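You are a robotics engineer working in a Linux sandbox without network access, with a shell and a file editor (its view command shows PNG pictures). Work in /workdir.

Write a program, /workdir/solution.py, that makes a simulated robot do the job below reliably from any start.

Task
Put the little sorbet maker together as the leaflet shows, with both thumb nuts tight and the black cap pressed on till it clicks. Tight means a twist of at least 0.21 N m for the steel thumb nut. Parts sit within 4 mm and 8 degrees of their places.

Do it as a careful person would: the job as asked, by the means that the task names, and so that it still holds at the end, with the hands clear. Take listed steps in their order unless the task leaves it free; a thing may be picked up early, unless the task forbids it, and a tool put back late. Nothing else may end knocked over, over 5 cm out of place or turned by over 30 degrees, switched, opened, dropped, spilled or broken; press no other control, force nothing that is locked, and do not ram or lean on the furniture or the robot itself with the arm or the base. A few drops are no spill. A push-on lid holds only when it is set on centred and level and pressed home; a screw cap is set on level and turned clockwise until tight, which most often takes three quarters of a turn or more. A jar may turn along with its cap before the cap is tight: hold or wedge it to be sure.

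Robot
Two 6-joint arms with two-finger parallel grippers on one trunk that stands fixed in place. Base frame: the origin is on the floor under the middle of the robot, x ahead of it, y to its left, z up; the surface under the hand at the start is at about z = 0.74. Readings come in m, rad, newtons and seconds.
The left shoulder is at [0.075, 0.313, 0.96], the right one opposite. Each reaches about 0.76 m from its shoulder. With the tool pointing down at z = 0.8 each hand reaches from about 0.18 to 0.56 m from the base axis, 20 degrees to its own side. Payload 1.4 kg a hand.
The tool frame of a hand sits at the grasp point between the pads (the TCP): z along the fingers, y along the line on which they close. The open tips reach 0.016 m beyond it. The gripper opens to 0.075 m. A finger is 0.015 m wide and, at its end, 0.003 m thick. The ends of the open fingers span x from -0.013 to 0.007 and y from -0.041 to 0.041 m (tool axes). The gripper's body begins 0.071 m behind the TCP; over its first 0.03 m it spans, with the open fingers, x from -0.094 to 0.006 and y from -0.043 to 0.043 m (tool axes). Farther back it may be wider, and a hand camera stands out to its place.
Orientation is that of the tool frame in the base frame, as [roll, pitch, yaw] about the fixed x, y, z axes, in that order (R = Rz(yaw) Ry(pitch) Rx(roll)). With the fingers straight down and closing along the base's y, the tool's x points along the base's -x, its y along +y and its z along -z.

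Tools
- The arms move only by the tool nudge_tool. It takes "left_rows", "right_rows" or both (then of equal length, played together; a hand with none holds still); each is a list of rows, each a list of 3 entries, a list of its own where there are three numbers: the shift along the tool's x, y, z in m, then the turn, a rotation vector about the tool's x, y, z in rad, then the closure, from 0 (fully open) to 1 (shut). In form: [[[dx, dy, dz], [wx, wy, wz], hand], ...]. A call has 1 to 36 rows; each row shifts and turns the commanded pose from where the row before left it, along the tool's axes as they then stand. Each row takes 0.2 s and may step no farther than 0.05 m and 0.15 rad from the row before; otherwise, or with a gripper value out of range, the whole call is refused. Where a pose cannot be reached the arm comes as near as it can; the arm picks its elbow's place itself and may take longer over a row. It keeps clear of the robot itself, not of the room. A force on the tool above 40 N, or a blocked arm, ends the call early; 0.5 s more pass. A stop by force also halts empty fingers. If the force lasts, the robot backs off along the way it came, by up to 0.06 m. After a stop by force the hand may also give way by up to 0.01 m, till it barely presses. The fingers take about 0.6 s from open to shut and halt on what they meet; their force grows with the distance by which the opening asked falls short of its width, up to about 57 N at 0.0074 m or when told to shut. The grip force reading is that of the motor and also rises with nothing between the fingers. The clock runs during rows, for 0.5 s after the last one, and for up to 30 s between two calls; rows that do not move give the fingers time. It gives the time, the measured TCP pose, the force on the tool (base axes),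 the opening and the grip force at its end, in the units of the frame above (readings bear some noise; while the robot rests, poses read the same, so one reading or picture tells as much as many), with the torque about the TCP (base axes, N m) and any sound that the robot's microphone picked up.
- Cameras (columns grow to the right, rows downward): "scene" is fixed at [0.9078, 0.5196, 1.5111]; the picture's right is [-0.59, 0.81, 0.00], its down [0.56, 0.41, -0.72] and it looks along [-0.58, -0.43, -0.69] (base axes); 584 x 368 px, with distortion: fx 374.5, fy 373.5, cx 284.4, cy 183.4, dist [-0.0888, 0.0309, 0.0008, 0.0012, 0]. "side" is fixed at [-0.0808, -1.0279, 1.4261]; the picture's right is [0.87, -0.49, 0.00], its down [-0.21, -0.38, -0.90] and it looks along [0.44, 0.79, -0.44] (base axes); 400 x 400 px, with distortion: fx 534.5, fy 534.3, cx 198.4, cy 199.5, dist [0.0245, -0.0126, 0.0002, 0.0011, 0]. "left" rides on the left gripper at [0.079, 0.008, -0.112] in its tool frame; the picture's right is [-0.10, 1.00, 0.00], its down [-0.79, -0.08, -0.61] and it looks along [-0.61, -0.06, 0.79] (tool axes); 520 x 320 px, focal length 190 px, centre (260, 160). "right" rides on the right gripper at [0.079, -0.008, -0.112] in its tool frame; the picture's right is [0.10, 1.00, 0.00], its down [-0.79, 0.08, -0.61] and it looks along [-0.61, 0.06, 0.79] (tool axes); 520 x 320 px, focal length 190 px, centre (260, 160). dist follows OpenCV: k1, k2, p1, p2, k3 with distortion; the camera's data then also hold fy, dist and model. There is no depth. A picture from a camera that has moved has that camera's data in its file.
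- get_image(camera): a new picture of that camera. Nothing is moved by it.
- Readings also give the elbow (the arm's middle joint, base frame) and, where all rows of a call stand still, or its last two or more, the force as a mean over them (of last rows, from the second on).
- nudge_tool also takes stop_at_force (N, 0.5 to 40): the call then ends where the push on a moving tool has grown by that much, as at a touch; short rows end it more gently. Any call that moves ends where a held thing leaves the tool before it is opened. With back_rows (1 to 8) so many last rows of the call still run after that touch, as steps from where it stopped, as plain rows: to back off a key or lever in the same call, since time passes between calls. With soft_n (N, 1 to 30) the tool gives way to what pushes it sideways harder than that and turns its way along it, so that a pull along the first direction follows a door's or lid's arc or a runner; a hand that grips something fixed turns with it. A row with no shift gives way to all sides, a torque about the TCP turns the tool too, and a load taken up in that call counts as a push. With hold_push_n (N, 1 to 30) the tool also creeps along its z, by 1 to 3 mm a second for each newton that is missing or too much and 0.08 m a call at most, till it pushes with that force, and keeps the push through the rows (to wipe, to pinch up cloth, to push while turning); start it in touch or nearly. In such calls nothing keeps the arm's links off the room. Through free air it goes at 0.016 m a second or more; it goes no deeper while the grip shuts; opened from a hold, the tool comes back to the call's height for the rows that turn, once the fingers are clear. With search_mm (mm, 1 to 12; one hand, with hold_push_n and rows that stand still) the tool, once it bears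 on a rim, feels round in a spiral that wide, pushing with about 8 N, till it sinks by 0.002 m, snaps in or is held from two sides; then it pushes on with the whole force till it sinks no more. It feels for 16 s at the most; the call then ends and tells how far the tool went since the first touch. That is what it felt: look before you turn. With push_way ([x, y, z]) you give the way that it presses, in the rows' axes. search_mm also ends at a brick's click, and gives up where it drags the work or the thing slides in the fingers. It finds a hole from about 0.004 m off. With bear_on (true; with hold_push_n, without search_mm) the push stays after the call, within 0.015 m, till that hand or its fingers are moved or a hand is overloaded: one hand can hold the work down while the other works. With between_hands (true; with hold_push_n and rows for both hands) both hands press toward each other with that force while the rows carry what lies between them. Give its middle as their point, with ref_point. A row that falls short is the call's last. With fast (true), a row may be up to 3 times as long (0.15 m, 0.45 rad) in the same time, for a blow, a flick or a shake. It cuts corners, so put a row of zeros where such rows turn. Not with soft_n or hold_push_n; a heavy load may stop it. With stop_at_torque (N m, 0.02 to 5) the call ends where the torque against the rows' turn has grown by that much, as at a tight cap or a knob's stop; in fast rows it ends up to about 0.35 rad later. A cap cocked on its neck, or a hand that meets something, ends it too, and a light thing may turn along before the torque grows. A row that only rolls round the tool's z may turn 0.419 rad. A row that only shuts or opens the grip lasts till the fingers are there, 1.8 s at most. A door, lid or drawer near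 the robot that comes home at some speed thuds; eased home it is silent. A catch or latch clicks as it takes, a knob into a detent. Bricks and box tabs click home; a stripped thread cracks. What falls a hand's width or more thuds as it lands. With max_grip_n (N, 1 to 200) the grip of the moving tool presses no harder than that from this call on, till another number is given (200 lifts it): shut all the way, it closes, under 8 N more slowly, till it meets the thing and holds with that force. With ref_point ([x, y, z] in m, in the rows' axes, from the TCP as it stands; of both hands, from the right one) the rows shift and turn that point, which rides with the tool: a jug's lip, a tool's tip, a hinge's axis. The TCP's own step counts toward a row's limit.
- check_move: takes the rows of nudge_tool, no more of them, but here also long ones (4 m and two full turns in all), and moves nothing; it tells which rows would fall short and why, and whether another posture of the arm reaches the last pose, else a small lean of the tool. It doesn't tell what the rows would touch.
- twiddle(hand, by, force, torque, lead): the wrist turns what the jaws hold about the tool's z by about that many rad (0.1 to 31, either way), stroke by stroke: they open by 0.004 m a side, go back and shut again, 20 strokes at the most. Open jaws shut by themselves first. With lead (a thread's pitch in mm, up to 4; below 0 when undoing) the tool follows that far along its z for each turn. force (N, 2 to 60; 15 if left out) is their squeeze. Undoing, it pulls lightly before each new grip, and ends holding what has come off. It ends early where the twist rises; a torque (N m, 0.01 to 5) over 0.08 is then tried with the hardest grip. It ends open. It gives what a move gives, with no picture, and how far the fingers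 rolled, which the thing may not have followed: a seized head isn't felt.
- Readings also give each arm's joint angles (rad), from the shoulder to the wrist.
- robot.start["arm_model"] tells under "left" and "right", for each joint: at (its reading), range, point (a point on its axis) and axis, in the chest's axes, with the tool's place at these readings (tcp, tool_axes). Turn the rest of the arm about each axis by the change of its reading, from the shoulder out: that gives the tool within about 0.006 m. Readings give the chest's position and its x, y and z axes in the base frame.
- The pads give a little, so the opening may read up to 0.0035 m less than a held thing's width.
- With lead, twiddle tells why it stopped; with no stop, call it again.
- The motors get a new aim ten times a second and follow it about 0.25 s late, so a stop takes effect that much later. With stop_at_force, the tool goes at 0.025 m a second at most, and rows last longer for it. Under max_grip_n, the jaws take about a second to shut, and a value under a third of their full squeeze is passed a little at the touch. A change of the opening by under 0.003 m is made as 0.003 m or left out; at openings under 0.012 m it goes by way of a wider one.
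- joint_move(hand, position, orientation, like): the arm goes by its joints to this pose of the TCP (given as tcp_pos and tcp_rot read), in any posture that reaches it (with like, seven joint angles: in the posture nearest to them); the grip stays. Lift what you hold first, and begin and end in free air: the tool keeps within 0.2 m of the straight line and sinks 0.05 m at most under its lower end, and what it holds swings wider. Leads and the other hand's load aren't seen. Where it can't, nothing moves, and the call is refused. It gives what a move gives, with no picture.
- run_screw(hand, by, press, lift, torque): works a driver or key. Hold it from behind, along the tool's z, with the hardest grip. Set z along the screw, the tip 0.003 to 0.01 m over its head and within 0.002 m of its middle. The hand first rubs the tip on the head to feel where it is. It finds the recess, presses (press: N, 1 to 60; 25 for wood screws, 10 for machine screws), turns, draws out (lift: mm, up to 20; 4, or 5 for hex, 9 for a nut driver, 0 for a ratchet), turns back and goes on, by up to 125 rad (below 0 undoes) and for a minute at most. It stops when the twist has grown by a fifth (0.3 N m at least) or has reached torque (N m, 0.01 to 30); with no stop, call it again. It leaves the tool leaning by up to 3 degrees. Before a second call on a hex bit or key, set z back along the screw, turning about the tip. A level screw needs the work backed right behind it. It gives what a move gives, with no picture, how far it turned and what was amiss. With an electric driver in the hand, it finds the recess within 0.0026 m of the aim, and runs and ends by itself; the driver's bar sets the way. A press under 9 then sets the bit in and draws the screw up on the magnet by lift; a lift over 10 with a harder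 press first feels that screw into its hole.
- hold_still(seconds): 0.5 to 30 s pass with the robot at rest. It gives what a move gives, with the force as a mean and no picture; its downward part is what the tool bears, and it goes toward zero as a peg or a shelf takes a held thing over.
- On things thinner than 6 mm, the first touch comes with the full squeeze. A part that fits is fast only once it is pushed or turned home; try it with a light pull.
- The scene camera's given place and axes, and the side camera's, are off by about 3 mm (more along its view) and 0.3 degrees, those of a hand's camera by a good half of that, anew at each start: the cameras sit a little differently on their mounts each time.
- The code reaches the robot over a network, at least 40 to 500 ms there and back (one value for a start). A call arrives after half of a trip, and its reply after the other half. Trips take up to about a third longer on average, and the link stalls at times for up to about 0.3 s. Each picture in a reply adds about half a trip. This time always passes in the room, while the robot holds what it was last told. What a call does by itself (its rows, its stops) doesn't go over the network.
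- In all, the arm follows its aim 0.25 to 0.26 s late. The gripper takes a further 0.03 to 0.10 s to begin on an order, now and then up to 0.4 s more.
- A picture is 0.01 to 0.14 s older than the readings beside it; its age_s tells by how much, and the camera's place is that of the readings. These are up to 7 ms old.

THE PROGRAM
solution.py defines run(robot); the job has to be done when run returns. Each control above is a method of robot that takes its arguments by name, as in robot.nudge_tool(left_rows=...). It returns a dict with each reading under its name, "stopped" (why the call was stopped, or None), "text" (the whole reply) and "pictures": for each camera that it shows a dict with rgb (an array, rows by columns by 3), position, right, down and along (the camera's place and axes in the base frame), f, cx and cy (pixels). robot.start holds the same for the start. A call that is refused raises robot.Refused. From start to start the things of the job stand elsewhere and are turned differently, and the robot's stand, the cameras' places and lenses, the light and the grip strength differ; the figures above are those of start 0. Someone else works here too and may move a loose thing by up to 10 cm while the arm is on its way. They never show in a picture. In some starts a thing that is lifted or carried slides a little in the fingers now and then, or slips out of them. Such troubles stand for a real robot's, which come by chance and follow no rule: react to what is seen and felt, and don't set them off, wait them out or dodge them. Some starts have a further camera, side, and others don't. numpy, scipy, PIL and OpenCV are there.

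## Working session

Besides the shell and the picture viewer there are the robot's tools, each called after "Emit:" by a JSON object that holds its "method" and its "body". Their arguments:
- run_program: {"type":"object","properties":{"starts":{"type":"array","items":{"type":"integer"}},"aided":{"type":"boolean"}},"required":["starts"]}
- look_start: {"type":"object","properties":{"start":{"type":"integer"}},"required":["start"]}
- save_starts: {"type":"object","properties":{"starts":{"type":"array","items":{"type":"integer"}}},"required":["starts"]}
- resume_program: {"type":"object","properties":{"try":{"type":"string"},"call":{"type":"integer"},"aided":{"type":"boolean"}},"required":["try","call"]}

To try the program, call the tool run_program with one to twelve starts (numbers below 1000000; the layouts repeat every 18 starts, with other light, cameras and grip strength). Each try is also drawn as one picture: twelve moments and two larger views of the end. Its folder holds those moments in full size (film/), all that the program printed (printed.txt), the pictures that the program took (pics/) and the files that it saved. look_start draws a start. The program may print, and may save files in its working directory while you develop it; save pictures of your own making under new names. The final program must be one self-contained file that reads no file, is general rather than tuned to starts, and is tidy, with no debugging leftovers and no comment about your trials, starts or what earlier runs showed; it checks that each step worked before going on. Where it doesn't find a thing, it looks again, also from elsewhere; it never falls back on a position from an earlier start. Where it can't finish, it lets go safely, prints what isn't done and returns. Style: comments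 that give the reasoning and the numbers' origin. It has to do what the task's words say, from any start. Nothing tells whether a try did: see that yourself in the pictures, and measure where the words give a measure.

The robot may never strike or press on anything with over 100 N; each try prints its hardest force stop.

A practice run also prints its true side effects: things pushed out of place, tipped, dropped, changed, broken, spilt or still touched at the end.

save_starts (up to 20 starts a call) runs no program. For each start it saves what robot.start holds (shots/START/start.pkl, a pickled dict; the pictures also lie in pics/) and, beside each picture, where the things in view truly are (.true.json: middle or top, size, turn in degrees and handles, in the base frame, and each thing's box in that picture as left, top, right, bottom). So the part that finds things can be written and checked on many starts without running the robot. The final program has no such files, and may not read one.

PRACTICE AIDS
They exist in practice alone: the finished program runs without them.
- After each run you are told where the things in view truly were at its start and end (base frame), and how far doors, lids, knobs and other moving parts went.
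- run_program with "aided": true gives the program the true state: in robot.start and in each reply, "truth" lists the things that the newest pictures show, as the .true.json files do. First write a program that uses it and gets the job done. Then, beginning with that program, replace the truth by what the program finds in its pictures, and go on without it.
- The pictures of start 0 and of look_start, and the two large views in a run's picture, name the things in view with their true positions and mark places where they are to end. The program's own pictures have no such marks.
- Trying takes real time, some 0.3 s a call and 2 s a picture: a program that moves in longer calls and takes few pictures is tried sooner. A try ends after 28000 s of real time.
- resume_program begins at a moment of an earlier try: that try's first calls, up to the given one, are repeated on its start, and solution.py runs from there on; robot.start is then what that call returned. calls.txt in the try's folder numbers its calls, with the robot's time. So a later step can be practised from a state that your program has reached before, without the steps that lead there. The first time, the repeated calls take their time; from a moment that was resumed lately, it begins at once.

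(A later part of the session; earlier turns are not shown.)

```bash
cd /workdir && cat src/i_grasp.py
```

```text
# ----------------------------------------------------------------------------
# Choosing how to take a part, so that the same hold also lets it be set down.
# ----------------------------------------------------------------------------
# The fingers open by this much more than the part is wide; in tight places by less, at a cost.
SLACK = 0.016
SLACKS = ((SLACK, 0.0), (0.009, 2.0))
LIFT = 0.036    # lifts the fingertips, which reach 16 mm beyond the TCP, 20 mm clear
FLAT = 60 * DEG
ON_FLATS = 26.5 * MM    # a nut is 25 mm wide over its flats and 29 mm over its corners
HARDEST_PRESS = 44      # N; the arm's own flex takes a sixth of it, so the tool stays under the robot's stop at 40 N


def symmetries(shape):
    return spin(2, np.arange(shape.folds or 24) * 2 * np.pi / (shape.folds or 24))


@functools.cache
def holds(shape):
    """For each pinch: its width, the hand's poses in the part's frame, and their costs."""
    found = []
    for centre, axis, width, cost in shape.pinches:
        across = EZ if abs(axis[2]) < 0.5 else EX
        frames = [make_pose(centre, np.c_[np.cross(y, across), y, across]) for y in (axis, -axis)]
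        # The finger narrows to its tip, so the deeper the part sits the better; its middle is at x = -1 mm.
        leans, depths = (a.ravel() for a in np.meshgrid(np.arange(0, 360, 6) * DEG, np.arange(1, 14, 3) * MM))
        hands = np.concatenate([frame @ spin(1, leans) @ shift(np.c_[0 * depths + MM, 0 * depths, -depths])
                                for frame in frames])
        costs = cost + np.tile(depths / 0.008, 2) ** 2
        # Nothing but the pads may touch the part; inside the can they do so with their edges.
        balls, aloft = hand_balls(width + (SLACK if shape is CAN else 0.006)), shift(0, 0, 1)
        free = gap_to([Body(shape, aloft)], apply(aloft @ hands, balls[:, :3]), balls[:, 3]) > 0.002
        found.append((width, hands[free], costs[free]))
    return found


def open_side(body):
    """The side from which fingers get at a part: from above, but at the can through its mouth."""
    return body.pose[:3, 2] if body.shape is CAN else EZ


def way_in(body, hands):
    """The direction from which open fingers come: as near to the open side as it can be along the pads."""
    y, side = hands[..., :3, 1], open_side(body)
    return unit(side - y * (y @ side)[..., None])


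def stance_cost(room, hands, lifts, leeway=0.0):
    """How awkward it is to have the hand at each pose, and lifted from it by each of lifts; inf if it cannot be."""
    costs = np.where((hands[:, 2, 2] < -0.1) & (np.abs(hands[:, 2, 1]) < 0.6), 3 * hands[:, 2, 1] ** 2, np.inf)
    postures = []
    for lift in [np.zeros((len(hands), 3)), *lifts]:
        fine = np.flatnonzero(np.isfinite(costs))
        q = np.zeros((len(hands), 6))
        if len(fine):
            q[fine] = room.arm.solve(shift(np.broadcast_to(lift, (len(hands), 3))[fine]) @ hands[fine])
        spare = joint_room(q)
        costs += np.where(spare > 0.05, (0.1 / np.maximum(spare, 0.05)) ** 2, np.inf) / (1 + len(lifts))
        postures.append(q)
    for q, least in zip(postures, [1.5 * MM] + [4 * MM] * len(lifts)):
        fine = np.flatnonzero(np.isfinite(costs))
        for part in np.array_split(fine, len(fine) // 300 + 1) if len(fine) else ():
            gaps = room.gap(q[part]) + leeway
            costs[part] += np.where(gaps > least, (2 * least / np.maximum(gaps, least)) ** 2, np.inf)
    return costs


@dataclasses.dataclass
class Move:
    """One way to carry a part."""
    cost: float = np.inf
    arm: Arm = None
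    body: Body = None
    width: float = 0.0          # of the part between the fingers
    opening: float = 0.0
    hand: np.ndarray = None     # the hand's pose in the part's frame
    goal: np.ndarray = None     # the pose that the part is to have
    sweep: float = 0.0          # for a nut, how far the hand can turn round it, half of that to either side
    push: np.ndarray = None     # for the cap, the direction in which to press it


def hover_height(body, hands):
    """How far to draw the hand back till its fingers are 20 mm clear of the part."""
    side = open_side(body)
    return np.maximum((apply(body.pose, body.shape.hull) @ side).max() - hands[..., :3, 3] @ side, 0) + LIFT


def setting_costs(room, hands, goals, rise):
    """For each hand and goal, the cost of bringing the part there from rise (m) above."""
    return stance_cost(room, (goals @ hands[:, None]).reshape(-1, 4, 4), [rise * EZ]).reshape(len(hands), -1)


def plan_move(arms, room_for, body, pinches, lift, goals, rise, leeway):
    """The least awkward move that takes body by one of the pinches, lifts it by lift (m) and brings it to a goal.

    Where it takes the part, the arm may use up leeway (m) of the room that it usually keeps.
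    """
    best, turns = Move(), symmetries(body.shape)
    for (slack, tight), (width, hands, costs), arm in itertools.product(SLACKS, pinches, arms):
        hands, costs = hands[costs + tight < best.cost], costs[costs + tight < best.cost] + tight
        if len(hands) == 0:
            continue
        room = room_for(arm, width + slack, without=[body])
        taking = (body.pose @ turns @ hands[:, None]).reshape(-1, 4, 4)
        lifts = [way_in(body, taking) * hover_height(body, taking)[:, None]] + ([lift * EZ] if lift > LIFT else [])
        taking = stance_cost(room, taking, lifts, leeway).reshape(len(hands), -1)
        fine = costs + taking.min(1) < best.cost
        if not fine.any():
            continue
        hands, costs, taking = hands[fine], costs[fine], taking[fine]
        setting = setting_costs(room, hands, goals, rise)
        costs = costs + taking.min(1) + setting.min(1)
        k = costs.argmin()
        if costs[k] < best.cost:
            turn = turns[taking[k].argmin()]
            best = Move(costs[k], arm, body, width, width + slack, turn @ hands[k], goals[setting[k].argmin()] @ inv(turn))
    return best


def stroke_within(sweep):
    """A stroke of whole flats brings the fingers back on flats; a loose nut also turns along by its corners."""
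    return sweep // FLAT * FLAT or sweep


def plan_strokes(arms, room_for, nut, seat):
    """The best hold in which to run a nut down to its seat; short strokes cost more, as more of them are needed."""
    best, (width, hands, costs), step = Move(), holds(NUT)[0], 10 * DEG
    goals, opening = seat @ spin(2, np.arange(36) * step), width + SLACK
    # Fingers that lie nearly level would rub on the bridge.
    costs = costs + (np.arccos(-hands[:, 2, 2]) / (58 * DEG)) ** 4
    for arm in arms:
        low, high = (setting_costs(room_for(arm, opening, without=[nut]), hands, goals, rise) for rise in (0.009, 0.05))
        for steps in (4, 5, 7, 8, 9, 13, 19):
            first = steps // 2
            total = np.mean([np.roll(low, k - first, 1) for k in range(steps + 1)], 0) + 0.2 * high
            total += costs[:, None] + 9 * FLAT / stroke_within(steps * step) + 10 / steps
            k, middle = np.unravel_index(total.argmin(), total.shape)
            if total[k, middle] < best.cost:
                goal = goals[middle] @ spin(2, (first - steps / 2) * step)
                hand = spin(2, heading(goal) - heading(nut.pose)) @ hands[k]
                best = Move(total[k, middle], arm, nut, width, opening, hand, sweep=steps * step)
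    return best


def fingertip(hands):
    """The lower edge of the shut fingers' end (tool frame)."""
    return np.multiply.outer(np.where(hands[..., 2, 0] > 0, FINGER[0, 1], FINGER[0, 2]), EX) + FINGER[0, 0] * EZ


def plan_press(arms, room_for, cap):
    """The best way to press on the cap's top with shut fingers.

    The soft joints need a command far beyond the touch, and the robot counts itself blocked once that is 0.12 m or
    0.45 rad from the hand. So the posture should bend little; a push that leans away from the shoulder helps.
    Such a push is aimed through the dome at the middle of the cap's foot, lest it cock the cap on its pin.
    """
    best, top = Move(), apply(cap.pose, CAP.high * EZ)
    hands = np.array([spin(2, yaw * DEG) @ spin(1, np.pi - pitch * DEG)
                      for yaw in range(-90, 91, 10) for pitch in range(-12, 61, 4)])
    hands = shift(top + 2 * MM * EZ) @ hands @ shift(-fingertip(hands))
    for arm in arms:
        costs = stance_cost(room_for(arm, 0.0, without=[cap]), hands, [LIFT * EZ])
        away = unit((top - SHOULDER[arm.side]) * [1, 1, 0])
        for hand, cost in zip(hands[np.isfinite(costs)], costs[np.isfinite(costs)]):
            J = jacobian(arm.true_frames(arm.solve(hand), 0.0), top)
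            for lean in (0, 0.06, 0.12, 0.2, 0.3):
                bend = norm(J[3:] @ ((lean * away - EZ) @ J[:3] / STIFFNESS)) * HARDEST_PRESS
                total = 0.3 * cost + (bend / 0.36) ** 6 + (lean / 0.15) ** 2
                if total < best.cost:
                    push = unit(lean * away - EZ)
                    best = Move(total, arm, cap, hand=inv(cap.pose) @ shift(-AIM[0] * CAP.high[2] * (push + EZ)) @ hand, push=push)
                    best.bend = bend  #dbg
    return best


def standing(shape):
    """How a shape leans when it stands on the table; the crank's arm sinks till its end touches."""
    return spin(1, (9 if shape is CRANK else 0) * DEG)


def free_spots(shape, lean, bench, others):
    """Lists of poses in which shape can be set down with this lean, one for each of a few handy spots."""
    def beside_board(points):
        return BOARD.distance(apply(inv(bench.pose), points).reshape(-1, 3) * [1, 1, 0] + BOARD.middle * EZ)

    # The table's near edge is 0.265 m before the bench's origin, and its right edge 0.7 m beside it.
    # With its middle 45 mm from them, only the bridge can stick out, and it cannot tip.
    corner = np.maximum(bench.position[:2] - [0.22, 0.655], [0.19, -1])
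    places = grid([0.1, 0.45, 0], 0.02) + [corner[0] + 0.1, 0, 0]
    places = places[places[:, 1] > corner[1]]
    handy = norm(np.c_[places[:, 0] - 0.34, 0.5 * (np.abs(places[:, 1]) - 0.15)])
    lean = shift(-apply(lean, shape.middle)) @ lean
    spare = 0.01 * (shape in TALL)      # a tall part must not come to stand on an edge, even if it has slid
    turns = shift(0, 0, TABLE - apply(lean, shape.hull)[:, 2].min()) @ symmetries(CAN) @ lean
    skin, taken, others = shape.skin(), [], [other for other in others if other is not bench]
    for place in places[np.argsort(handy)]:
        if all(norm(place - old) > 0.06 for old in taken):
            # It has to stand wholly on the board or wholly off it.
            on_board = beside_board(place)[0] <= 0
            poses = shift(place + on_board * BOARD.high * EZ) @ turns
            points = apply(poses, skin)
            edge = beside_board(points).reshape(len(poses), -1)
            free = ((edge <= 0) if on_board else (edge > 0.01 + spare)).all(1)
            free &= gap_to(others, points, 0.0, table=False) > 0.015 + spare
            # Seen from 31 mm over the board, only what stands on it or round it comes nearer than 30 mm.
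            points[..., 2] = TABLE + 0.039
            free &= gap_to([bench], points, 0.0, table=False) > 0.03
            if free.mean() >= 0.1:
                taken.append(place)
                yield poses[free]
```

```bash
cd /workdir && cat src/c_arm.py src/b_kin.py
```

```text
# ----------------------------------------------------------------------------
# One arm: its readings, its calibration and the rows that move it.
# ----------------------------------------------------------------------------
# How far a moving joint trails its command, and half the play of its gear
# (rad); both measured by moving single joints to and fro under the camera.
FRICTION_LAG = np.array([5.0, 10.0, 10.0, 8.0, 7.5, 5.0]) * 1e-3
GEAR_PLAY = np.array([2.8, 0.65, 0.3, 0.2, 0.8, 0.8]) * 1e-3
# The joints' springiness (N m/rad), from how far they sag under the parts' weights.
STIFFNESS = np.array([80, 80, 80, 10, 10, 10])
# Half the play that the arm's own weight takes up, and the torque (N m) that it needs for that.
WEIGHT_PLAY = np.array([0, 5.0, 0, 2.0, 1.6, 0]) * 1e-3
PLAY_TORQUE = np.array([1, 0.3, 1, 0.08, 0.08, 1])
# Unknowns of the calibration: joint offsets, sag per N m, the place of the arm's foot and that of the camera
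# on its mount. Their expected values and spreads are from fits to some thousand pictures in all postures.
OFFSET, SAG, FOOT, MOUNT = (slice(6 * i, 6 * i + 6) for i in range(4))
ERROR_MEAN = np.r_[[0, 0, -1, 0, 0, 0], [0, 0.8, 1.05, 4.2, 10.5, 45], [3, 0, -1, 0, -17, 0], [0] * 6] * 1e-3
ERROR_SPREAD = np.r_[[7, 7, 7, 45, 25, 50], [0.001, 0.15, 0.4, 0.5, 1, 10], [11, 3, 3, 3, 6, 3],
                     [1.6, 1.6, 1.6, 2, 2, 6]] * 1e-3
FULL_OPENING = 0.075
EMPTY = 2.5 * MM    # the fingers close farther than this only on nothing; on the can's round wall they read 4 mm


def camera_pose(picture):
    u, _, vt = np.linalg.svd(np.array([picture[axis] for axis in ("right", "down", "along")]).T)
    return make_pose(picture["position"], u @ vt)


def camera_mount(side):
    """The hand camera's pose in the tool frame, as the readings have it."""
    sign = 1 if side == "left" else -1
    R = Rotation.from_euler("xyz", [-37.77, 0, 90 + sign * 5.6], degrees=True).as_matrix()
    return make_pose([0.079, sign * 0.0077, -0.1124], R)


class Arm:
    def __init__(self, robot, side):
        self.robot, self.side = robot, side
        self.errors = ERROR_MEAN.copy()
        self.way = np.zeros(6)      # each joint's last direction of travel, -1 to 1
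        self.play = np.zeros(6)     # where each gear stands in its play, -1 to 1
        self.bias = np.zeros(6)     # command less reading, apart from friction
        self.skew = np.zeros(6)     # the camera's reading less the tool's, which is constant in the base frame
        self.closure, self.load = 0.0, NO_LOAD
        self.held = self.grip = None    # the body in the fingers, and its pose in the tool frame
        self.first_grip = None          # that pose as it was when they closed, or after the body slid in them
        self.sounds = []
        self.read(robot.start)
        self.aim = forward(side, self.q)    # the commanded pose, which no reading tells
        self.goal = self.q.copy()           # the joint angles that the command should give

    def read(self, reply):
        side = self.side
        R = Rotation.from_euler("xyz", reply[side + "_tcp_rot"]).as_matrix()
        self.q = inverse(side, make_pose(reply[side + "_tcp_pos"], R))
        self.opening = reply[side + "_opening"]
        self.force = np.array(reply[side + "_ft_force"])
        self.torque = np.array(reply[side + "_ft_torque"])
        self.sounds.append(str(reply.get("heard")))
        self.reply = reply
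        extra = [l for l in reply.get('text', '').split('\n') if l and (not l.startswith(('t:', 'left', 'right', 'chest')) or l.startswith(('left hand', 'right hand')))]  #dbg
        if reply is not self.robot.start and (extra or reply['stopped']): print('   >>', reply['t'], reply['stopped'], extra, [k for k in reply if not k.startswith(('left', 'right', 'chest', 'stopped', 'text', 't', 'pictures', 'real'))])  #dbg

    def angles(self, camera):
        """The joint readings that go with a reading of the camera's pose, which is less noisy than the tool's."""
        return inverse(self.side, moved(camera, -self.skew) @ inv(camera_mount(self.side)))

    def true_frames(self, q, play):
        """Joint frames with the calibration's corrections applied."""
        e = self.errors
        torque = gravity_torque(joint_frames(self.side, q))
        frames = joint_frames(self.side, q + e[OFFSET] + e[SAG] * torque - GEAR_PLAY * play
                              + WEIGHT_PLAY * np.tanh(torque / PLAY_TORQUE))
        foot = shift(SHOULDER[self.side])
        return moved(foot, e[FOOT]) @ inv(foot) @ frames

    def mount(self):
        return moved(camera_mount(self.side), self.errors[MOUNT])

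    @property
    def frames(self):
        return self.true_frames(self.q, self.play)

    @property
    def pose(self):
        """Where the TCP truly is."""
        return self.frames[6]

    @property
    def target(self):
        """Where the TCP was last sent."""
        return self.true_frames(self.goal, self.play)[6]

    def solve(self, T, play=0.0):
        """The joint readings at which the TCP truly is at T; NaN out of reach."""
        q = inverse(self.side, T)
        for _ in range(3):
            q = inverse(self.side, forward(self.side, q) @ inv(self.true_frames(q, play)[..., 6, :, :]) @ T)
        return q

    def reach(self, T):
        """As solve, for poses that the arm has to reach."""
        q = self.solve(T, self.play)
        if not joint_room(q).min() > 0:
            raise Trouble(f"the {self.side} arm cannot reach where it has to go")
        return q

    def within_reach(self, poses, play):
        """The joint path through those of the poses that the arm reaches."""
        path = self.solve(poses, play)
        fine = joint_room(path) > 0.03      # the commands lie up to 0.02 rad beyond the path
        if fine.mean() < 0.5:
            raise Trouble(f"the {self.side} arm cannot reach where it has to go")
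        return path[fine]

    def command(self, q, push=0.0):
        """The pose to ask for, so that the joints come to rest at q and push with this force at the load's centre."""
        frames = self.true_frames(q, 0.0)
        # The robot makes up for the weight of its links, but not for what the hand holds.
        torque = (push - self.load[3] * GRAVITY) @ jacobian(frames, apply(frames[6], self.load[:3]))[:3]
        return forward(self.side, np.clip(q + self.bias + FRICTION_LAG * self.way + torque / STIFFNESS, Q_MIN, Q_MAX))

    def rows(self, path, push=0.0):
        """Rows that lead the joints through path."""
        rows = []
        for q, pushing in zip(path, np.broadcast_to(push, (len(path), 3))):
            change = q - self.goal
            self.way = np.clip(self.way + change / 0.003, -1, 1)
            self.play = np.clip(self.play + change / GEAR_PLAY, -1, 1)
            self.goal = q
            for aim in line(self.aim, self.command(q, pushing), 0.048, 0.145):
                # The robot rounds the rows; rounded here already, they add up to a known pose.
                step = difference(inv(self.aim) @ aim, np.eye(4))
                step = np.r_[step[:3].round(4), step[3:].round(3)]
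                rows.append([step[:3].tolist(), step[3:].tolist(), float(self.closure)])
                self.aim = self.aim @ moved(np.eye(4), step)
        return rows

    def finger_rows(self, opening):
        """A row that only moves the fingers; it lasts till they are there."""
        self.closure = float(np.clip(1 - opening / FULL_OPENING, 0, 1))
        return [[[0.0] * 3, [0.0] * 3, self.closure]]

    def play_rows(self, rows, **options):
        """Returns why the rows were stopped early, if they were."""
        for first in range(0, len(rows), 36):
            self.read(self.robot.nudge_tool(**{self.side + "_rows": rows[first:first + 36]}, **options))
            # A row that is out of reach ends the call too, but only the reply's text tells of it.
            if stopped := self.reply["stopped"] or ("out of reach" if "out of reach" in self.reply["text"] else None):
                self.relax()
                return stopped
        # Friction and light touches keep a joint off its goal by some hundredths of a radian at most.
        if np.abs(self.goal - self.q).max() > 0.15:
            self.relax()
            return "held back"
        return "emptied" if self.held and self.opening < EMPTY else None

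    def follow(self, path, push=0.0, **options):
        """Play a joint path, 0.2 s a point."""
        return self.play_rows(self.rows(path, push), **options)

    def run(self, path, push=0.0):
        """Play a joint path on which nothing should stop the arm."""
        if stopped := self.follow(path, push):
            raise Trouble(f"the {self.side} arm was {stopped}")

    def relax(self):
        """Command the hand to where it is; after a stop the robot has changed the command in a way of its own."""
        self.freeze()
        self.aim = self.command(self.goal)
        self.resync()

    def learn(self):
        """In free air, take a little of what the joints still miss into the next commands; most of it is chance."""
        self.bias += 0.1 * np.clip(self.goal - self.q, -0.015, 0.015)

    def resync(self):
        """Make sure of the commanded pose: unlike the rows, joint_move takes it as a whole."""
        angles = Rotation.from_matrix(self.aim[:3, :3]).as_euler("xyz")
        with contextlib.suppress(self.robot.Refused):
            self.read(self.robot.joint_move(hand=self.side, position=self.aim[:3, 3].tolist(),
                                            orientation=angles.tolist(), like=self.reply[self.side + "_joint angles"]))

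    def glide(self, corners, pace=0.13):
        """Straight joint moves from corner to corner, each begun and ended gently."""
        path = [self.goal]
        for q in corners:
            n = int(np.ceil(np.abs(q - path[-1]).max() / pace)) + 3
            speeds = np.minimum(np.minimum(np.arange(n) + 0.7, np.arange(n)[::-1] + 0.3) / 2.5, 1)
            path += list(path[-1] + np.outer(np.cumsum(speeds) / speeds.sum(), q - path[-1]))
        return self.follow(path[1:])

    def freeze(self):
        """Command the joints to where they are, so that friction holds those that are not moved next."""
        self.goal, self.way = self.q.copy(), np.zeros(6)

    def straight(self, T, step=0.008):
        """The joint path on which the TCP goes straight from its target to T."""
        return self.reach(line(self.target, T, step, 6 * step))

    def withdraw(self, way):
        """Shift the hand by way, or as far along it as the arm reaches."""
        path = self.solve(line(self.target, shift(way) @ self.target, 0.008), self.play)
        self.run(list(itertools.takewhile(lambda q: joint_room(q) > 0.01, path)))

# ----------------------------------------------------------------------------
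# Kinematics. Lengths and ranges are those of robot.start["arm_model"]. Both
# arms use the same joint signs here: swing, shoulder, elbow, wrist pitch, wrist
# yaw and roll, all zero with the upper arm upright and the tool pointing ahead.
# ----------------------------------------------------------------------------
SHOULDER = {"left": np.array([0.06, 0.3, 0.96]), "right": np.array([0.06, -0.3, 0.96])}
LINKS = np.array([[0, 0, 0], [0.02, 0, 0], [0, 0, 0.264], [0.245, 0, 0.06], [0.074, 0, 0], [0, 0, 0]])
JOINT_AXES = [2, 1, 1, 1, 2, 0]
FLANGE_TO_TCP = shift(0.1663, 0, -0.044) @ spin(1, np.pi / 2)
# The elbow's lower end is where the arm is almost straight, not its stop.
Q_MIN = np.array([-2.0, -1.53, -1.15, -1.535, -1.535, -2.059])
Q_MAX = np.array([2.0, 2.05, 1.48, 1.535, 1.535, 2.059])
# Rough masses of the links after the shoulder (kg), only to shape the sag.
LINK_MASS = np.array([1.47, 0.98, 0.47, 0.40, 0.70])
GRAVITY = -9.81 * EZ
NO_LOAD = np.zeros(4)       # a load is its centre in the tool frame and its mass


def joint_frames(side, q):
    """The frames after each joint and, last, the TCP's: shape (..., 7, 4, 4)."""
    T, frames = shift(SHOULDER[side]), []
    for j in range(6):
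        T = T @ shift(LINKS[j]) @ spin(JOINT_AXES[j], q[..., j])
        frames.append(T)
    return np.stack(frames + [T @ FLANGE_TO_TCP], -3)


def forward(side, q):
    return joint_frames(side, q)[..., 6, :, :]


def jacobian(frames, point):
    """Shift of a point on the hand and turn of the hand for each joint (6x6)."""
    axes = frames[range(6), :3, JOINT_AXES]
    return np.vstack([np.cross(axes, point - frames[:6, :3, 3]).T, axes.T])


def inverse(side, T):
    """Joint angles with the elbow up; NaN where the pose is too far away."""
    F = T @ inv(FLANGE_TO_TCP)
    wrist = F[..., :3, 3] - SHOULDER[side]
    swing = np.arctan2(wrist[..., 1], wrist[..., 0])
    R = spin(2, -swing) @ F
    pitch = wrap(np.arctan2(-R[..., 2, 0], R[..., 0, 0]) - 1.2) + 1.2
    yaw = np.arcsin(np.clip(R[..., 1, 0], -1, 1))
    roll = np.arctan2(-R[..., 1, 2], R[..., 1, 1])
    x = np.hypot(wrist[..., 0], wrist[..., 1]) - LINKS[1, 0] - LINKS[4, 0] * np.cos(pitch)
    z = wrist[..., 2] + LINKS[4, 0] * np.sin(pitch)
    upper, fore = LINKS[2, 2], norm(LINKS[3])
    with np.errstate(invalid="ignore"):
        bend = np.arccos((x * x + z * z - upper ** 2 - fore ** 2) / (2 * upper * fore))
    shoulder = np.arctan2(x, z) - np.arctan2(fore * np.sin(bend), upper + fore * np.cos(bend))
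    elbow = bend - np.arctan2(LINKS[3, 0], LINKS[3, 2])
    return np.stack([swing, shoulder, elbow, pitch - shoulder - elbow, yaw, roll], -1)


def joint_room(q):
    """Distance to the nearest joint limit (rad); below zero out of reach."""
    return np.nan_to_num(np.minimum(q - Q_MIN, Q_MAX - q), nan=-1).min(-1)


def gravity_torque(frames):
    """Torque of the links' weight on each joint."""
    origins = frames[..., :3, 3]
    hand = apply(frames[..., 6, :, :], np.array([[-0.04, 0, -0.09]]))
    centres = np.concatenate([(origins[..., 1:5, :] + origins[..., 2:6, :]) / 2, hand], -2)
    torques = []
    for j, first in enumerate([0, 0, 1, 2, 3, 4]):
        moment = LINK_MASS[first:] @ (centres[..., first:, :] - origins[..., j, None, :])
        torques.append((frames[..., j, :3, JOINT_AXES[j]] * np.cross(moment, GRAVITY)).sum(-1))
    return np.stack(torques, -1)
```

```bash
cd /workdir && sed -n 1,380p src/k_job.py
```

```text
# ----------------------------------------------------------------------------
# The job.
# ----------------------------------------------------------------------------
def fmt(v, k=1e3): return np.round(np.asarray(v) * k, 1).tolist()  #dbg
def record(*args): pass  #dbg


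class Step:
    """How a part goes in (lengths in mm).

    It comes to rest with its origin at x and height in the pail's frame, and has play there. On the way down it
    passes entries: what it meets, at which height of that, and the play there if it is so little that it needs care.
    """

    def __init__(self, text, shape, mass, height, play, entries, x=0, yaw=0.0):
        self.text, self.shape, self.mass, self.height, self.play = text, shape, mass, height * MM, play * MM
        self.entries = [(target, level * MM, room * MM) for target, level, room in entries]
        # It comes from 20 mm over its first entry, and over the pail's rim.
        self.top = (max(FLOOR[entries[0][0]] + entries[0][1], 145) + 20) * MM
        # All the right ways to sit; round parts and the nuts may come at any heading.
        self.keyed, self.pinned = shape in (DASHER, BRIDGE, CRANK), shape in (NUT, CAP)
        self.seats = upright(np.array([x, 0, height]) * MM, yaw) @ symmetries(PAIL if self.keyed else CAN)
        # The points of the part that have to be in line, in its own frame.
        self.probes = np.array([[x, 0, 0] for x in ((-STUD_X, STUD_X) if shape is BRIDGE else (0,))]) * MM


# A nut drops till its foot is at THREAD and then sinks by PITCH a turn, down to the bridge (mm).
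THREAD, PITCH, BRIDGE_TOP = 191.5, 1.25, 184
# The leaflet's order. The masses are from how far the arm sags, the plays from the shapes.
FLOOR = {PAIL: 0, CAN: 15, DASHER: 18.5, CRANK: BRIDGE_TOP}
STEPS = [Step("the can in the pail's ring", CAN, 0.28, FLOOR[CAN], 1.3, [(PAIL, 31, 1.3)]),
         Step("the dasher in the can", DASHER, 0.15, FLOOR[DASHER], 5, [(CAN, 135, 0)]),
         Step("the lid on the can", LID, 0.16, 144, 2.5,
              [(DASHER, 190, 0), (DASHER, 179, 0), (DASHER, 159, 0), (CAN, 136, 1.5)]),
         Step("the bridge on the studs", BRIDGE, 0.42, 172, 0.9,
              [(DASHER, 196, 0), (DASHER, 185, 0), (PAIL, STUD_TOP, 0.9), (DASHER, 165, 0)]),
         Step("the first nut tight", NUT, 0.05, THREAD, 0.2, [(PAIL, STUD_TOP, 0.6)], x=STUD_X),
         Step("the second nut tight", NUT, 0.05, THREAD, 0.2, [(PAIL, STUD_TOP, 0.6)], x=-STUD_X),
         Step("the crank on the shaft", CRANK, 0.1, BRIDGE_TOP, 2.5, [(DASHER, 196, 1.0), (DASHER, 185, 0)], yaw=90 * DEG),
         Step("the cap pressed on", CAP, 0.01, 205, 2.5, [(CRANK, 30, 0.8)])]
HOVER = 4.5 * MM
HUB = 9 * MM        # the crank sags on its square, so only the middle of its hub tells where the shaft is


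class Fitting:
    """A held part on its way to its seat."""

    def __init__(self, scene, move, step):
        self.scene, self.arm, self.step, self.pail = scene, move.arm, step, scene.part(PAIL)
        hand = inv(self.pail.pose) @ move.goal @ move.hand
        self.seat = min(step.seats, key=lambda seat: norm(difference(seat, hand @ self.arm.grip)))

    def at(self, shape, height):
        """The part's pose when its origin is at this height of the pail or of a thing in it."""
        target, pivot = self.scene.part(shape), HUB if shape is CRANK else height
        pose = self.pail.pose @ self.seat
        pose[:3, 3] = apply(target.pose, np.r_[self.seat[:2, 3], pivot]) + (height - pivot) * EZ
        if self.step.shape is CRANK:
            pose = pose @ spin(2, wrap(heading(target.pose) - heading(pose), 90 * DEG))
        return pose

    def hand(self, shape, height):
        return self.at(shape, height) @ inv(self.arm.grip)

    def above(self, shape, height):
        """How far the part's highest probe is above that."""
        probes = self.step.probes
        return (apply(self.arm.pose @ self.arm.grip, probes) - apply(self.at(shape, height), probes))[:, 2].max()

    def trim(self, shape, height, tolerance):
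        """Set the wrist so that the shoulder alone will lower the probes onto an entry.

        A joint that moves stops anywhere within some mrad, but one at rest stays put. So only the joints that
        have to are moved, again and again till the readings agree.
        """
        arm, probes = self.arm, self.step.probes
        joints, wanted = np.arange(3, 4 + len(probes)), apply(self.at(shape, height), probes)
        for _ in range(9):
            now = apply(arm.pose @ arm.grip, probes)
            J = np.array([jacobian(arm.frames, point)[:3] for point in now])
            over, lever = (now - wanted)[:, 2], J[:, 2, 1].mean()
            miss = (now - J[..., 1] * over.mean() / lever - wanted)[:, :2]
            print('    trim', fmt(miss), fmt(over))  #dbg
            levers = J[:, :2, joints].reshape(-1, len(joints))
            change = np.zeros(6)
            change[joints] = np.linalg.lstsq(levers, -miss.ravel(), rcond=None)[0]
            change[joints] *= np.abs(change[joints]) * np.abs(levers).max(0) > 0.4 * tolerance
            if norm(miss).max() < tolerance or not change.any():
                return
            change = np.clip(change, -0.04, 0.04)
            run_up = np.sign(change) * np.maximum(np.abs(change), 0.016)
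            # The part must not come to lie on the entry meanwhile.
            lowest = (over + J[:, 2] @ change).min()
            change[1] = (HOVER - lowest) / lever * (lowest < 0.002)
            arm.freeze()
            arm.run([arm.goal + change - run_up * share for share in (1, 1, 0.7, 0.4, 0.15, 0)])
            arm.bias += 0.2 * np.clip(arm.goal - arm.q, -0.01, 0.01) * (run_up != 0)

    def dip(self, shape, height):
        """Lower the part past an entry by the shoulder alone, which is about level with it; tells if it went in."""
        arm = self.arm
        arm.freeze()
        for drop in (self.above(shape, height) + 0.006, 0.004):
            turn = -drop / jacobian(arm.frames, (arm.pose @ arm.grip)[:3, 3])[2, 1]
            arm.run(np.linspace(arm.goal, arm.goal + turn * np.eye(6)[1], 5)[1:])
            print('  dip', shape.name, fmt(height), fmt(apply(arm.pose @ arm.grip, self.step.probes) - apply(self.at(shape, height), self.step.probes)), fmt(arm.force, 1))  #dbg
            # Friction holds a free part back by up to 3 mm; one that is stuck stays about level with the entry.
            if not -0.004 < self.above(shape, height) < -0.001:
                break
        return self.above(shape, height) < -0.0035

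    def sink(self, shape, height):
        """Lower the part straight past an entry; tells if it went in."""
        for depth in (0.006, 0.009):
            self.arm.run(self.arm.straight(self.hand(shape, height - depth), 0.004))
            print('  sink', shape.name, fmt(height), fmt(self.above(shape, height)))  #dbg
            if not -0.004 < self.above(shape, height) < -0.001:
                break
        return self.above(shape, height) < -0.0035

    def rub(self, shape, height):
        """Rub the part on an entry in a widening spiral, so that it drops in where it is nearly in line."""
        arm = self.arm
        # The arm gives 5 mm a newton sideways, so the part's own spiral is some millimetres narrower.
        rows = np.arange(1, 61)
        radius = np.interp(rows, [0, 6, 54, 60], [0, 0.002, 0.008, 0])
        # The crank also has to find the square of the shaft, which may have turned under the lid.
        twist = (0.4 * np.sin(0.21 * rows) if self.step.shape is CRANK else 0.02 * np.sin(0.47 * rows)) * np.minimum(radius / 0.004, 1)
        # Circling rolls the dasher round in the bridge, so the second half goes the other way.
        angle = 0.8 * np.abs(rows - 34)
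        circles = shift(radius[:, None] * np.c_[np.cos(angle), np.sin(angle), 0 * rows])
        path = arm.within_reach(circles @ self.at(shape, height) @ spin(2, twist) @ inv(arm.grip), arm.play)
        arm.run(path, np.outer(ramp(len(path), 3) * 2.5, -EZ))
        print('  rubbed', fmt(difference(arm.pose @ arm.grip, self.at(shape, height))))  #dbg

    def feel_for(self, shape, height):
        self.rub(shape, height)
        return self.sink(shape, height)

    def lower(self):
        """Lower the part, which is past all entries, onto its seat; tells if it got there."""
        height = self.step.height
        self.arm.run(self.arm.straight(self.hand(PAIL, height - 0.003), 0.004))
        print('  seat', fmt(difference(self.arm.pose @ self.arm.grip, self.at(PAIL, height))), fmt(self.arm.force, 1))  #dbg
        return self.above(PAIL, height) < 0.0035

    def on_pin(self):
        """Whether a nut or the cap is on its pin.

        The fingers hide too much of it to tell that by its height. But off the pin it follows a tug of 9 mm to
        either side more than half of the way, and on it only by its play.
        """
        arm, places = self.arm, []
        self.lower()
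        arm.freeze()
        T = shift(0, 0, 2.5 * MM) @ arm.target
        for side in (1, -1):
            arm.run(arm.straight(T @ shift(0, 0.009 * side, 0), 0.004))
            places.append((inv(T) @ arm.pose @ arm.grip)[1, 3])
        arm.run(arm.straight(T, 0.004))
        print('  tug', fmt(places), fmt(self.above(PAIL, self.step.height)))  #dbg
        return places[0] - places[1] < 0.0045 + self.step.play


class Strokes:
    """A hand round a nut on its stud. Angles count clockwise from the start of the hand's sweep."""
    GRIP = 32       # N; the fingers then slip round the nut at about 0.5 N m, before the pail would turn

    def __init__(self, move, doubt):
        self.move, self.arm, self.nut = move, move.arm, move.body
        self.doubt = doubt              # by how many turns the nut may be nearer to the bridge than counted
        self.hold = shift(-self.nut.position) @ self.nut.pose @ move.hand
        self.flats = move.sweep / 2 + np.arctan2(move.hand[1, 1], move.hand[0, 1])    # where the pads lie on flats
        self.offset = np.zeros(3)       # makes up for where the hand comes to rest between strokes
        self.loose = [0.1]              # torque readings while the nut runs freely; they are mostly the joints' friction

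    @property
    def angle(self):
        return self.move.sweep / 2 - heading(self.arm.pose @ inv(self.hold))

    @property
    def to_go(self):
        """How many turns the nut is still above the bridge."""
        return (self.nut.expected[2, 3] / MM - BRIDGE_TOP) / PITCH

    def hand(self, angle):
        return shift(self.nut.position + self.offset) @ spin(2, self.move.sweep / 2 - angle) @ self.hold

    def arc(self, end, pace):
        """The joint path round the nut; each gear takes up its play in the direction in which it is going."""
        hands = self.hand(np.linspace(self.angle, end, 2 + int(abs(end - self.angle) / pace)))
        return self.arm.within_reach(hands, np.clip(np.gradient(self.arm.solve(hands), axis=0) / 0.002, -1, 1))

    def count(self, turned):
        change = upright([0, 0, -PITCH * MM * min(turned / (2 * np.pi), self.to_go)], -turned)
        self.flats, self.nut.pose, self.nut.expected = self.flats + turned, self.nut.pose @ change, self.nut.expected @ change

    def regrip(self):
        """Open the fingers, turn back and close them on the first flats; a loose nut lines up with them."""
        arm, first = self.arm, max((self.flats + 20 * DEG) % FLAT - 20 * DEG, 0)
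        for start in np.minimum((first + np.array([0, 45, 30, 15]) * DEG) % FLAT, self.move.sweep):
            back = self.arc(start, 0.14)
            stopped = arm.play_rows(arm.finger_rows(self.move.opening) + arm.rows([*back, back[-1]]) + arm.finger_rows(0),
                                    max_grip_n=self.GRIP)
            miss = difference(self.hand(start), arm.pose)[:3] - self.offset
            print('   regrip', round(start / DEG), round(self.angle / DEG), fmt(miss), fmt(self.offset), arm.opening)  #dbg
            if stopped or not 0.022 < arm.opening < 0.031:
                self.nut.lost = True
                raise Trouble(f"the fingers closed to {arm.opening / MM:.0f} mm on a nut")
            # Along the closing line it is the nut that centres the hand.
            self.offset = np.clip(self.offset + 0.5 * (miss - miss @ arm.pose[:3, 1] * arm.pose[:3, 1]), -0.005, 0.005)
            if arm.opening < ON_FLATS:
                self.count(wrap(self.angle - self.flats, FLAT))
                return

    def turn(self, end):
        """Turn the nut on to this angle; tells if it is then tight. In its first turn it is pressed on with 2 N."""
        arm, path, start, opening = self.arm, self.arc(end, 0.11), self.angle, self.arm.opening
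        first = self.to_go > (THREAD - BRIDGE_TOP) / PITCH - 0.9
        stopped = arm.follow(path, np.outer(ramp(len(path), 2) * 2 * first, -EZ))
        self.count(self.angle - start)
        print('   turn', round(start / DEG), round(self.angle / DEG), 'to go %.2f' % self.to_go, 'off', fmt(difference(arm.pose, self.hand(self.angle))[:3] + self.offset), 'tq', fmt(arm.torque), 'open', arm.opening, arm.reply[arm.side + '_grasp_force'])  #dbg
        if stopped or arm.opening < 0.022:
            raise Trouble(f"the hand has come off a nut ({stopped})")
        # The torque reads true only at rest, and scatters by 0.05 N m even then; so it has to show well over the
        # 0.21 N m that is asked. A nut that prises the fingers apart has twice that.
        twist, prised = arm.torque[2] - np.median(self.loose), arm.opening > opening + 0.8 * MM
        if prised:
            self.doubt = np.inf
        elif twist < 0.15:
            self.loose.append(arm.torque[2])
        return twist > (0.2 if prised else 0.32)

    def run(self):
        """Run the nut down its 6 turns in whole strokes; where it may be about to seat, go on by 10 degrees at a time."""
        end = stroke_within(self.move.sweep)
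        for _ in range(int((self.to_go + 3) * 2 * np.pi / end) + 3):
            self.regrip()
            stops = np.arange(end, self.angle + 4 * DEG, -10 * DEG)[::-1]
            free = (stops < self.angle + (self.to_go - self.doubt) * 2 * np.pi).sum()
            if any(self.turn(stop) for stop in stops[max(free - 1, 0):]):
                return
        raise Trouble("a nut does not get tight")


def overturned(body):
    """Whether a part lies so that no single move of the hand can stand it up."""
    return tilt(body.pose) > (60 if body.shape is BRIDGE else 120) * DEG


class Job(Scene):
    def __init__(self, robot):
        super().__init__(robot)
        self.seated = {}    # for each step, the part that is in its place
        self.begun = set()  # the steps whose nut has been turned
        self.taken = None   # how the part lay that was taken last

    # ---- Taking and leaving parts ----
    def arrive(self, arm, T, up):
        """Come down on T from up above it."""
        path = arm.reach(line(shift(up) @ T, T, norm(up) / 4.5))
        # Joints that the way down hardly moves get a run-up of their own, or friction would leave them anywhere.
        travel = path[-1] - path[0]
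        way = np.where(np.abs(travel) > 0.004, np.sign(travel), np.where(arm.way < 0, -1, 1))
        path -= np.outer(np.linspace(1, 0, len(path)), way * np.maximum(0.016 - np.abs(travel), 0))
        path[-1] = arm.solve(T, way)
        back = np.linspace(arm.goal, path[0], 2 + int(np.abs(path[0] - arm.goal).max() / 0.04))[1:]
        arm.run([*back, path[0], *path[1:-1], (path[-2] + 3 * path[-1]) / 4, path[-1]])
        print('   arrive', fmt(difference(arm.pose, T)), fmt(arm.q - arm.goal), fmt(arm.bias))  #dbg
        arm.learn()

    def reach_for(self, move):
        """Bring the fingers to a part, looking twice on the way that it is still there."""
        arm, body = move.arm, move.body
        print(body.shape.name, arm.side, round(move.cost, 1), 'width', fmt(move.width), 'pitch', round(np.arccos(-(body.pose @ move.hand)[2, 2]) / DEG), move.goal is not None and round(np.arccos(-(move.goal @ move.hand)[2, 2]) / DEG), 'sweep', round(move.sweep / DEG), 't', max(a.reply['t'] for a in self.arms))  #dbg
        self.park(self.other(arm))
        arm.closure, arm.opening = 1 - move.opening / FULL_OPENING, max(arm.opening, move.opening)
        up, height = way_in(body, body.pose @ move.hand), hover_height(body, body.pose @ move.hand)

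        def hand(over):
            return shift(up * over) @ body.pose @ move.hand

        far = self.approach(arm, arm.reach(hand(height)), body.base or body)
        self.go(arm, arm.reach(hand(height)))
        arm.resync()
        near, far.spread = self.look(arm), 2.5 * VIEW_SPREAD
        self.sighted([near], body.base or body)
        self.sighted([far, near], body)
        for _ in range(3):
            self.arrive(arm, hand(height - 0.016), up * 0.02)
            if norm(difference(arm.pose, arm.target)[:3]) < max(0.3 * (move.opening - move.width) - MM, 2 * MM):
                break
        arm.run(arm.straight(hand(0), 0.006))
        miss = difference(hand(0), arm.pose)[:3]
        if norm(miss) > 1.5 * MM:
            arm.run(arm.straight(shift(np.clip(0.7 * miss, -0.003, 0.003)) @ arm.target, 0.001))
        print('  at pick', fmt(miss), fmt(difference(arm.pose, hand(0))))  #dbg

    def take(self, move, step):
        """Close the fingers on a part and lift it."""
        arm, body = move.arm, move.body
        self.reach_for(move)
        arm.play_rows(arm.finger_rows(0), max_grip_n=200)
        off = difference(inv(arm.pose) @ body.pose @ move.hand, np.eye(4))
        print('  closed', fmt(off), arm.opening, arm.reply[arm.side + '_grasp_force'])  #dbg
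        if not max(move.width - 0.006, EMPTY) < arm.opening < move.width + 0.004:
            body.lost = True
            raise Trouble(f"the fingers closed to {arm.opening / MM:.0f} mm on the {body.shape.name}")
        # The pads centre and square the part, so only what the hand is off along them remains.
        grip = moved(np.eye(4), off * [1, 0, 1, 0, 1, 0]) @ inv(move.hand)
        if body.shape is NUT:
            grip = grip @ spin(2, wrap(np.arctan2(grip[1, 1], grip[1, 0]) + FLAT / 2 * (arm.opening > ON_FLATS), FLAT))
        arm.held, arm.grip, arm.first_grip, self.taken = body, grip, grip, body.pose
        arm.load = np.r_[apply(grip, body.shape.middle), step.mass]
        self.lift(arm, shift(0, 0, self.lift_for(body, step)) @ arm.target)

    def lift(self, arm, T):
        """Raise the hand straight to T; a part that does not come along with some newtons is let go."""
        arm.run(arm.straight(T, 0.006))
        print('  lifted', fmt(difference(arm.pose, T)), arm.opening, fmt(arm.force, 1))  #dbg
        if arm.pose[2, 3] < T[2, 3] - 0.012:
            body = self.release(arm, arm.opening + SLACK)
            body.lost = True
            raise Trouble(f"the {body.shape.name} is stuck")

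    def release(self, arm, opening):
        """Let go of the held part and raise the fingers clear of it; returns the part."""
        body = arm.held
        body.pose = arm.pose @ arm.grip
        arm.held, arm.load = None, NO_LOAD
        arm.freeze()
        arm.play_rows(arm.rows([arm.goal]) + arm.finger_rows(opening))
        arm.withdraw(way_in(body, arm.target) * hover_height(body, arm.target))
        return body

    def set_down(self, move):
        """Put the held part on the table."""
        arm, body = move.arm, move.body
        print('  set down', fmt(move.goal[:3, 3]), round(heading(move.goal) / DEG), round(tilt(move.goal) / DEG))  #dbg
        self.park(self.other(arm))
        self.travel(arm, arm.reach(shift(0, 0, LIFT) @ move.goal @ inv(arm.grip)))
        arm.run(arm.straight(shift(0, 0, -0.003) @ move.goal @ inv(arm.grip), 0.004))
        self.release(arm, move.opening)
        # A part that does not stand may have rolled or fallen over, and is looked for anew.
        body.pose, body.lost = move.goal, tilt(move.goal) > 20 * DEG
        if not body.lost:
            self.sighted([self.look(arm)], body)

    # ---- Measuring a part against the pail, with both hands' cameras ----
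    def loosen(self, body, expected, spread):
        """The bodies for a fit: body, the pail about where it is, and its contents where they sit in it."""
        pail = self.part(PAIL)
        pail.expected, pail.spread = upright(pail.position, heading(pail.pose)), [0.002] * 3 + [0.003, 0.003, 0.01]
        body.expected, body.spread = expected, spread
        return [body, *self.assembled]

    def bring_observer(self, fitting):
        """Put the other hand's camera where it best tells how the held part lies to what it has to meet."""
        arm, step, observer = fitting.arm, fitting.step, self.other(fitting.arm)
        shape, height, _ = max(step.entries, key=lambda entry: entry[2])
        postures = [arm.reach(fitting.hand(*place)) for place in ((shape, height + HOVER), (PAIL, step.top), (PAIL, step.height))]
        others = self.but(arm.held, *self.assembled)
        own, hand = self.imagine(arm, postures[0]), arm_as_body(arm)
        own.blockers, hand.pose = [], own.tool
        bodies = self.loosen(Body(step.shape, own.tool @ arm.grip), own.tool @ arm.grip, [0.003] * 3 + [0.04] * 3)
        # How the probes shift against the target when the cameras and the bodies move; height matters less.
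        probes, target = apply(bodies[0].pose, step.probes), bodies.index(self.part(shape))
        J = np.zeros((len(probes), 2 + len(bodies), 3, 6))
        for k, sign in ((0, 1), (target, -1)):
            J[:, 2 + k] = [sign * carried(probe - bodies[k].position)[:3] * [[1], [1], [0.4]] for probe in probes]
        J = J.swapaxes(1, 2).reshape(3 * len(probes), -1)
        centre, room = probes.mean(0), self.room(observer, postures=[arm.q, *postures])
        options = [view for view in self.lookouts(observer, centre, room, 140, 0.45)
                   if unit(view.camera[:3, 3] - centre)[2] > 0.15][:60]
        if not options:
            raise Trouble(f"the {observer.side} hand finds no place to watch from")
        options[0].spread = LOOSE_VIEW
        known = prior_equations([own, options[0]], bodies, np.zeros((2, 6)))[0]
        index = np.r_[0:6, 12:len(known)]
```

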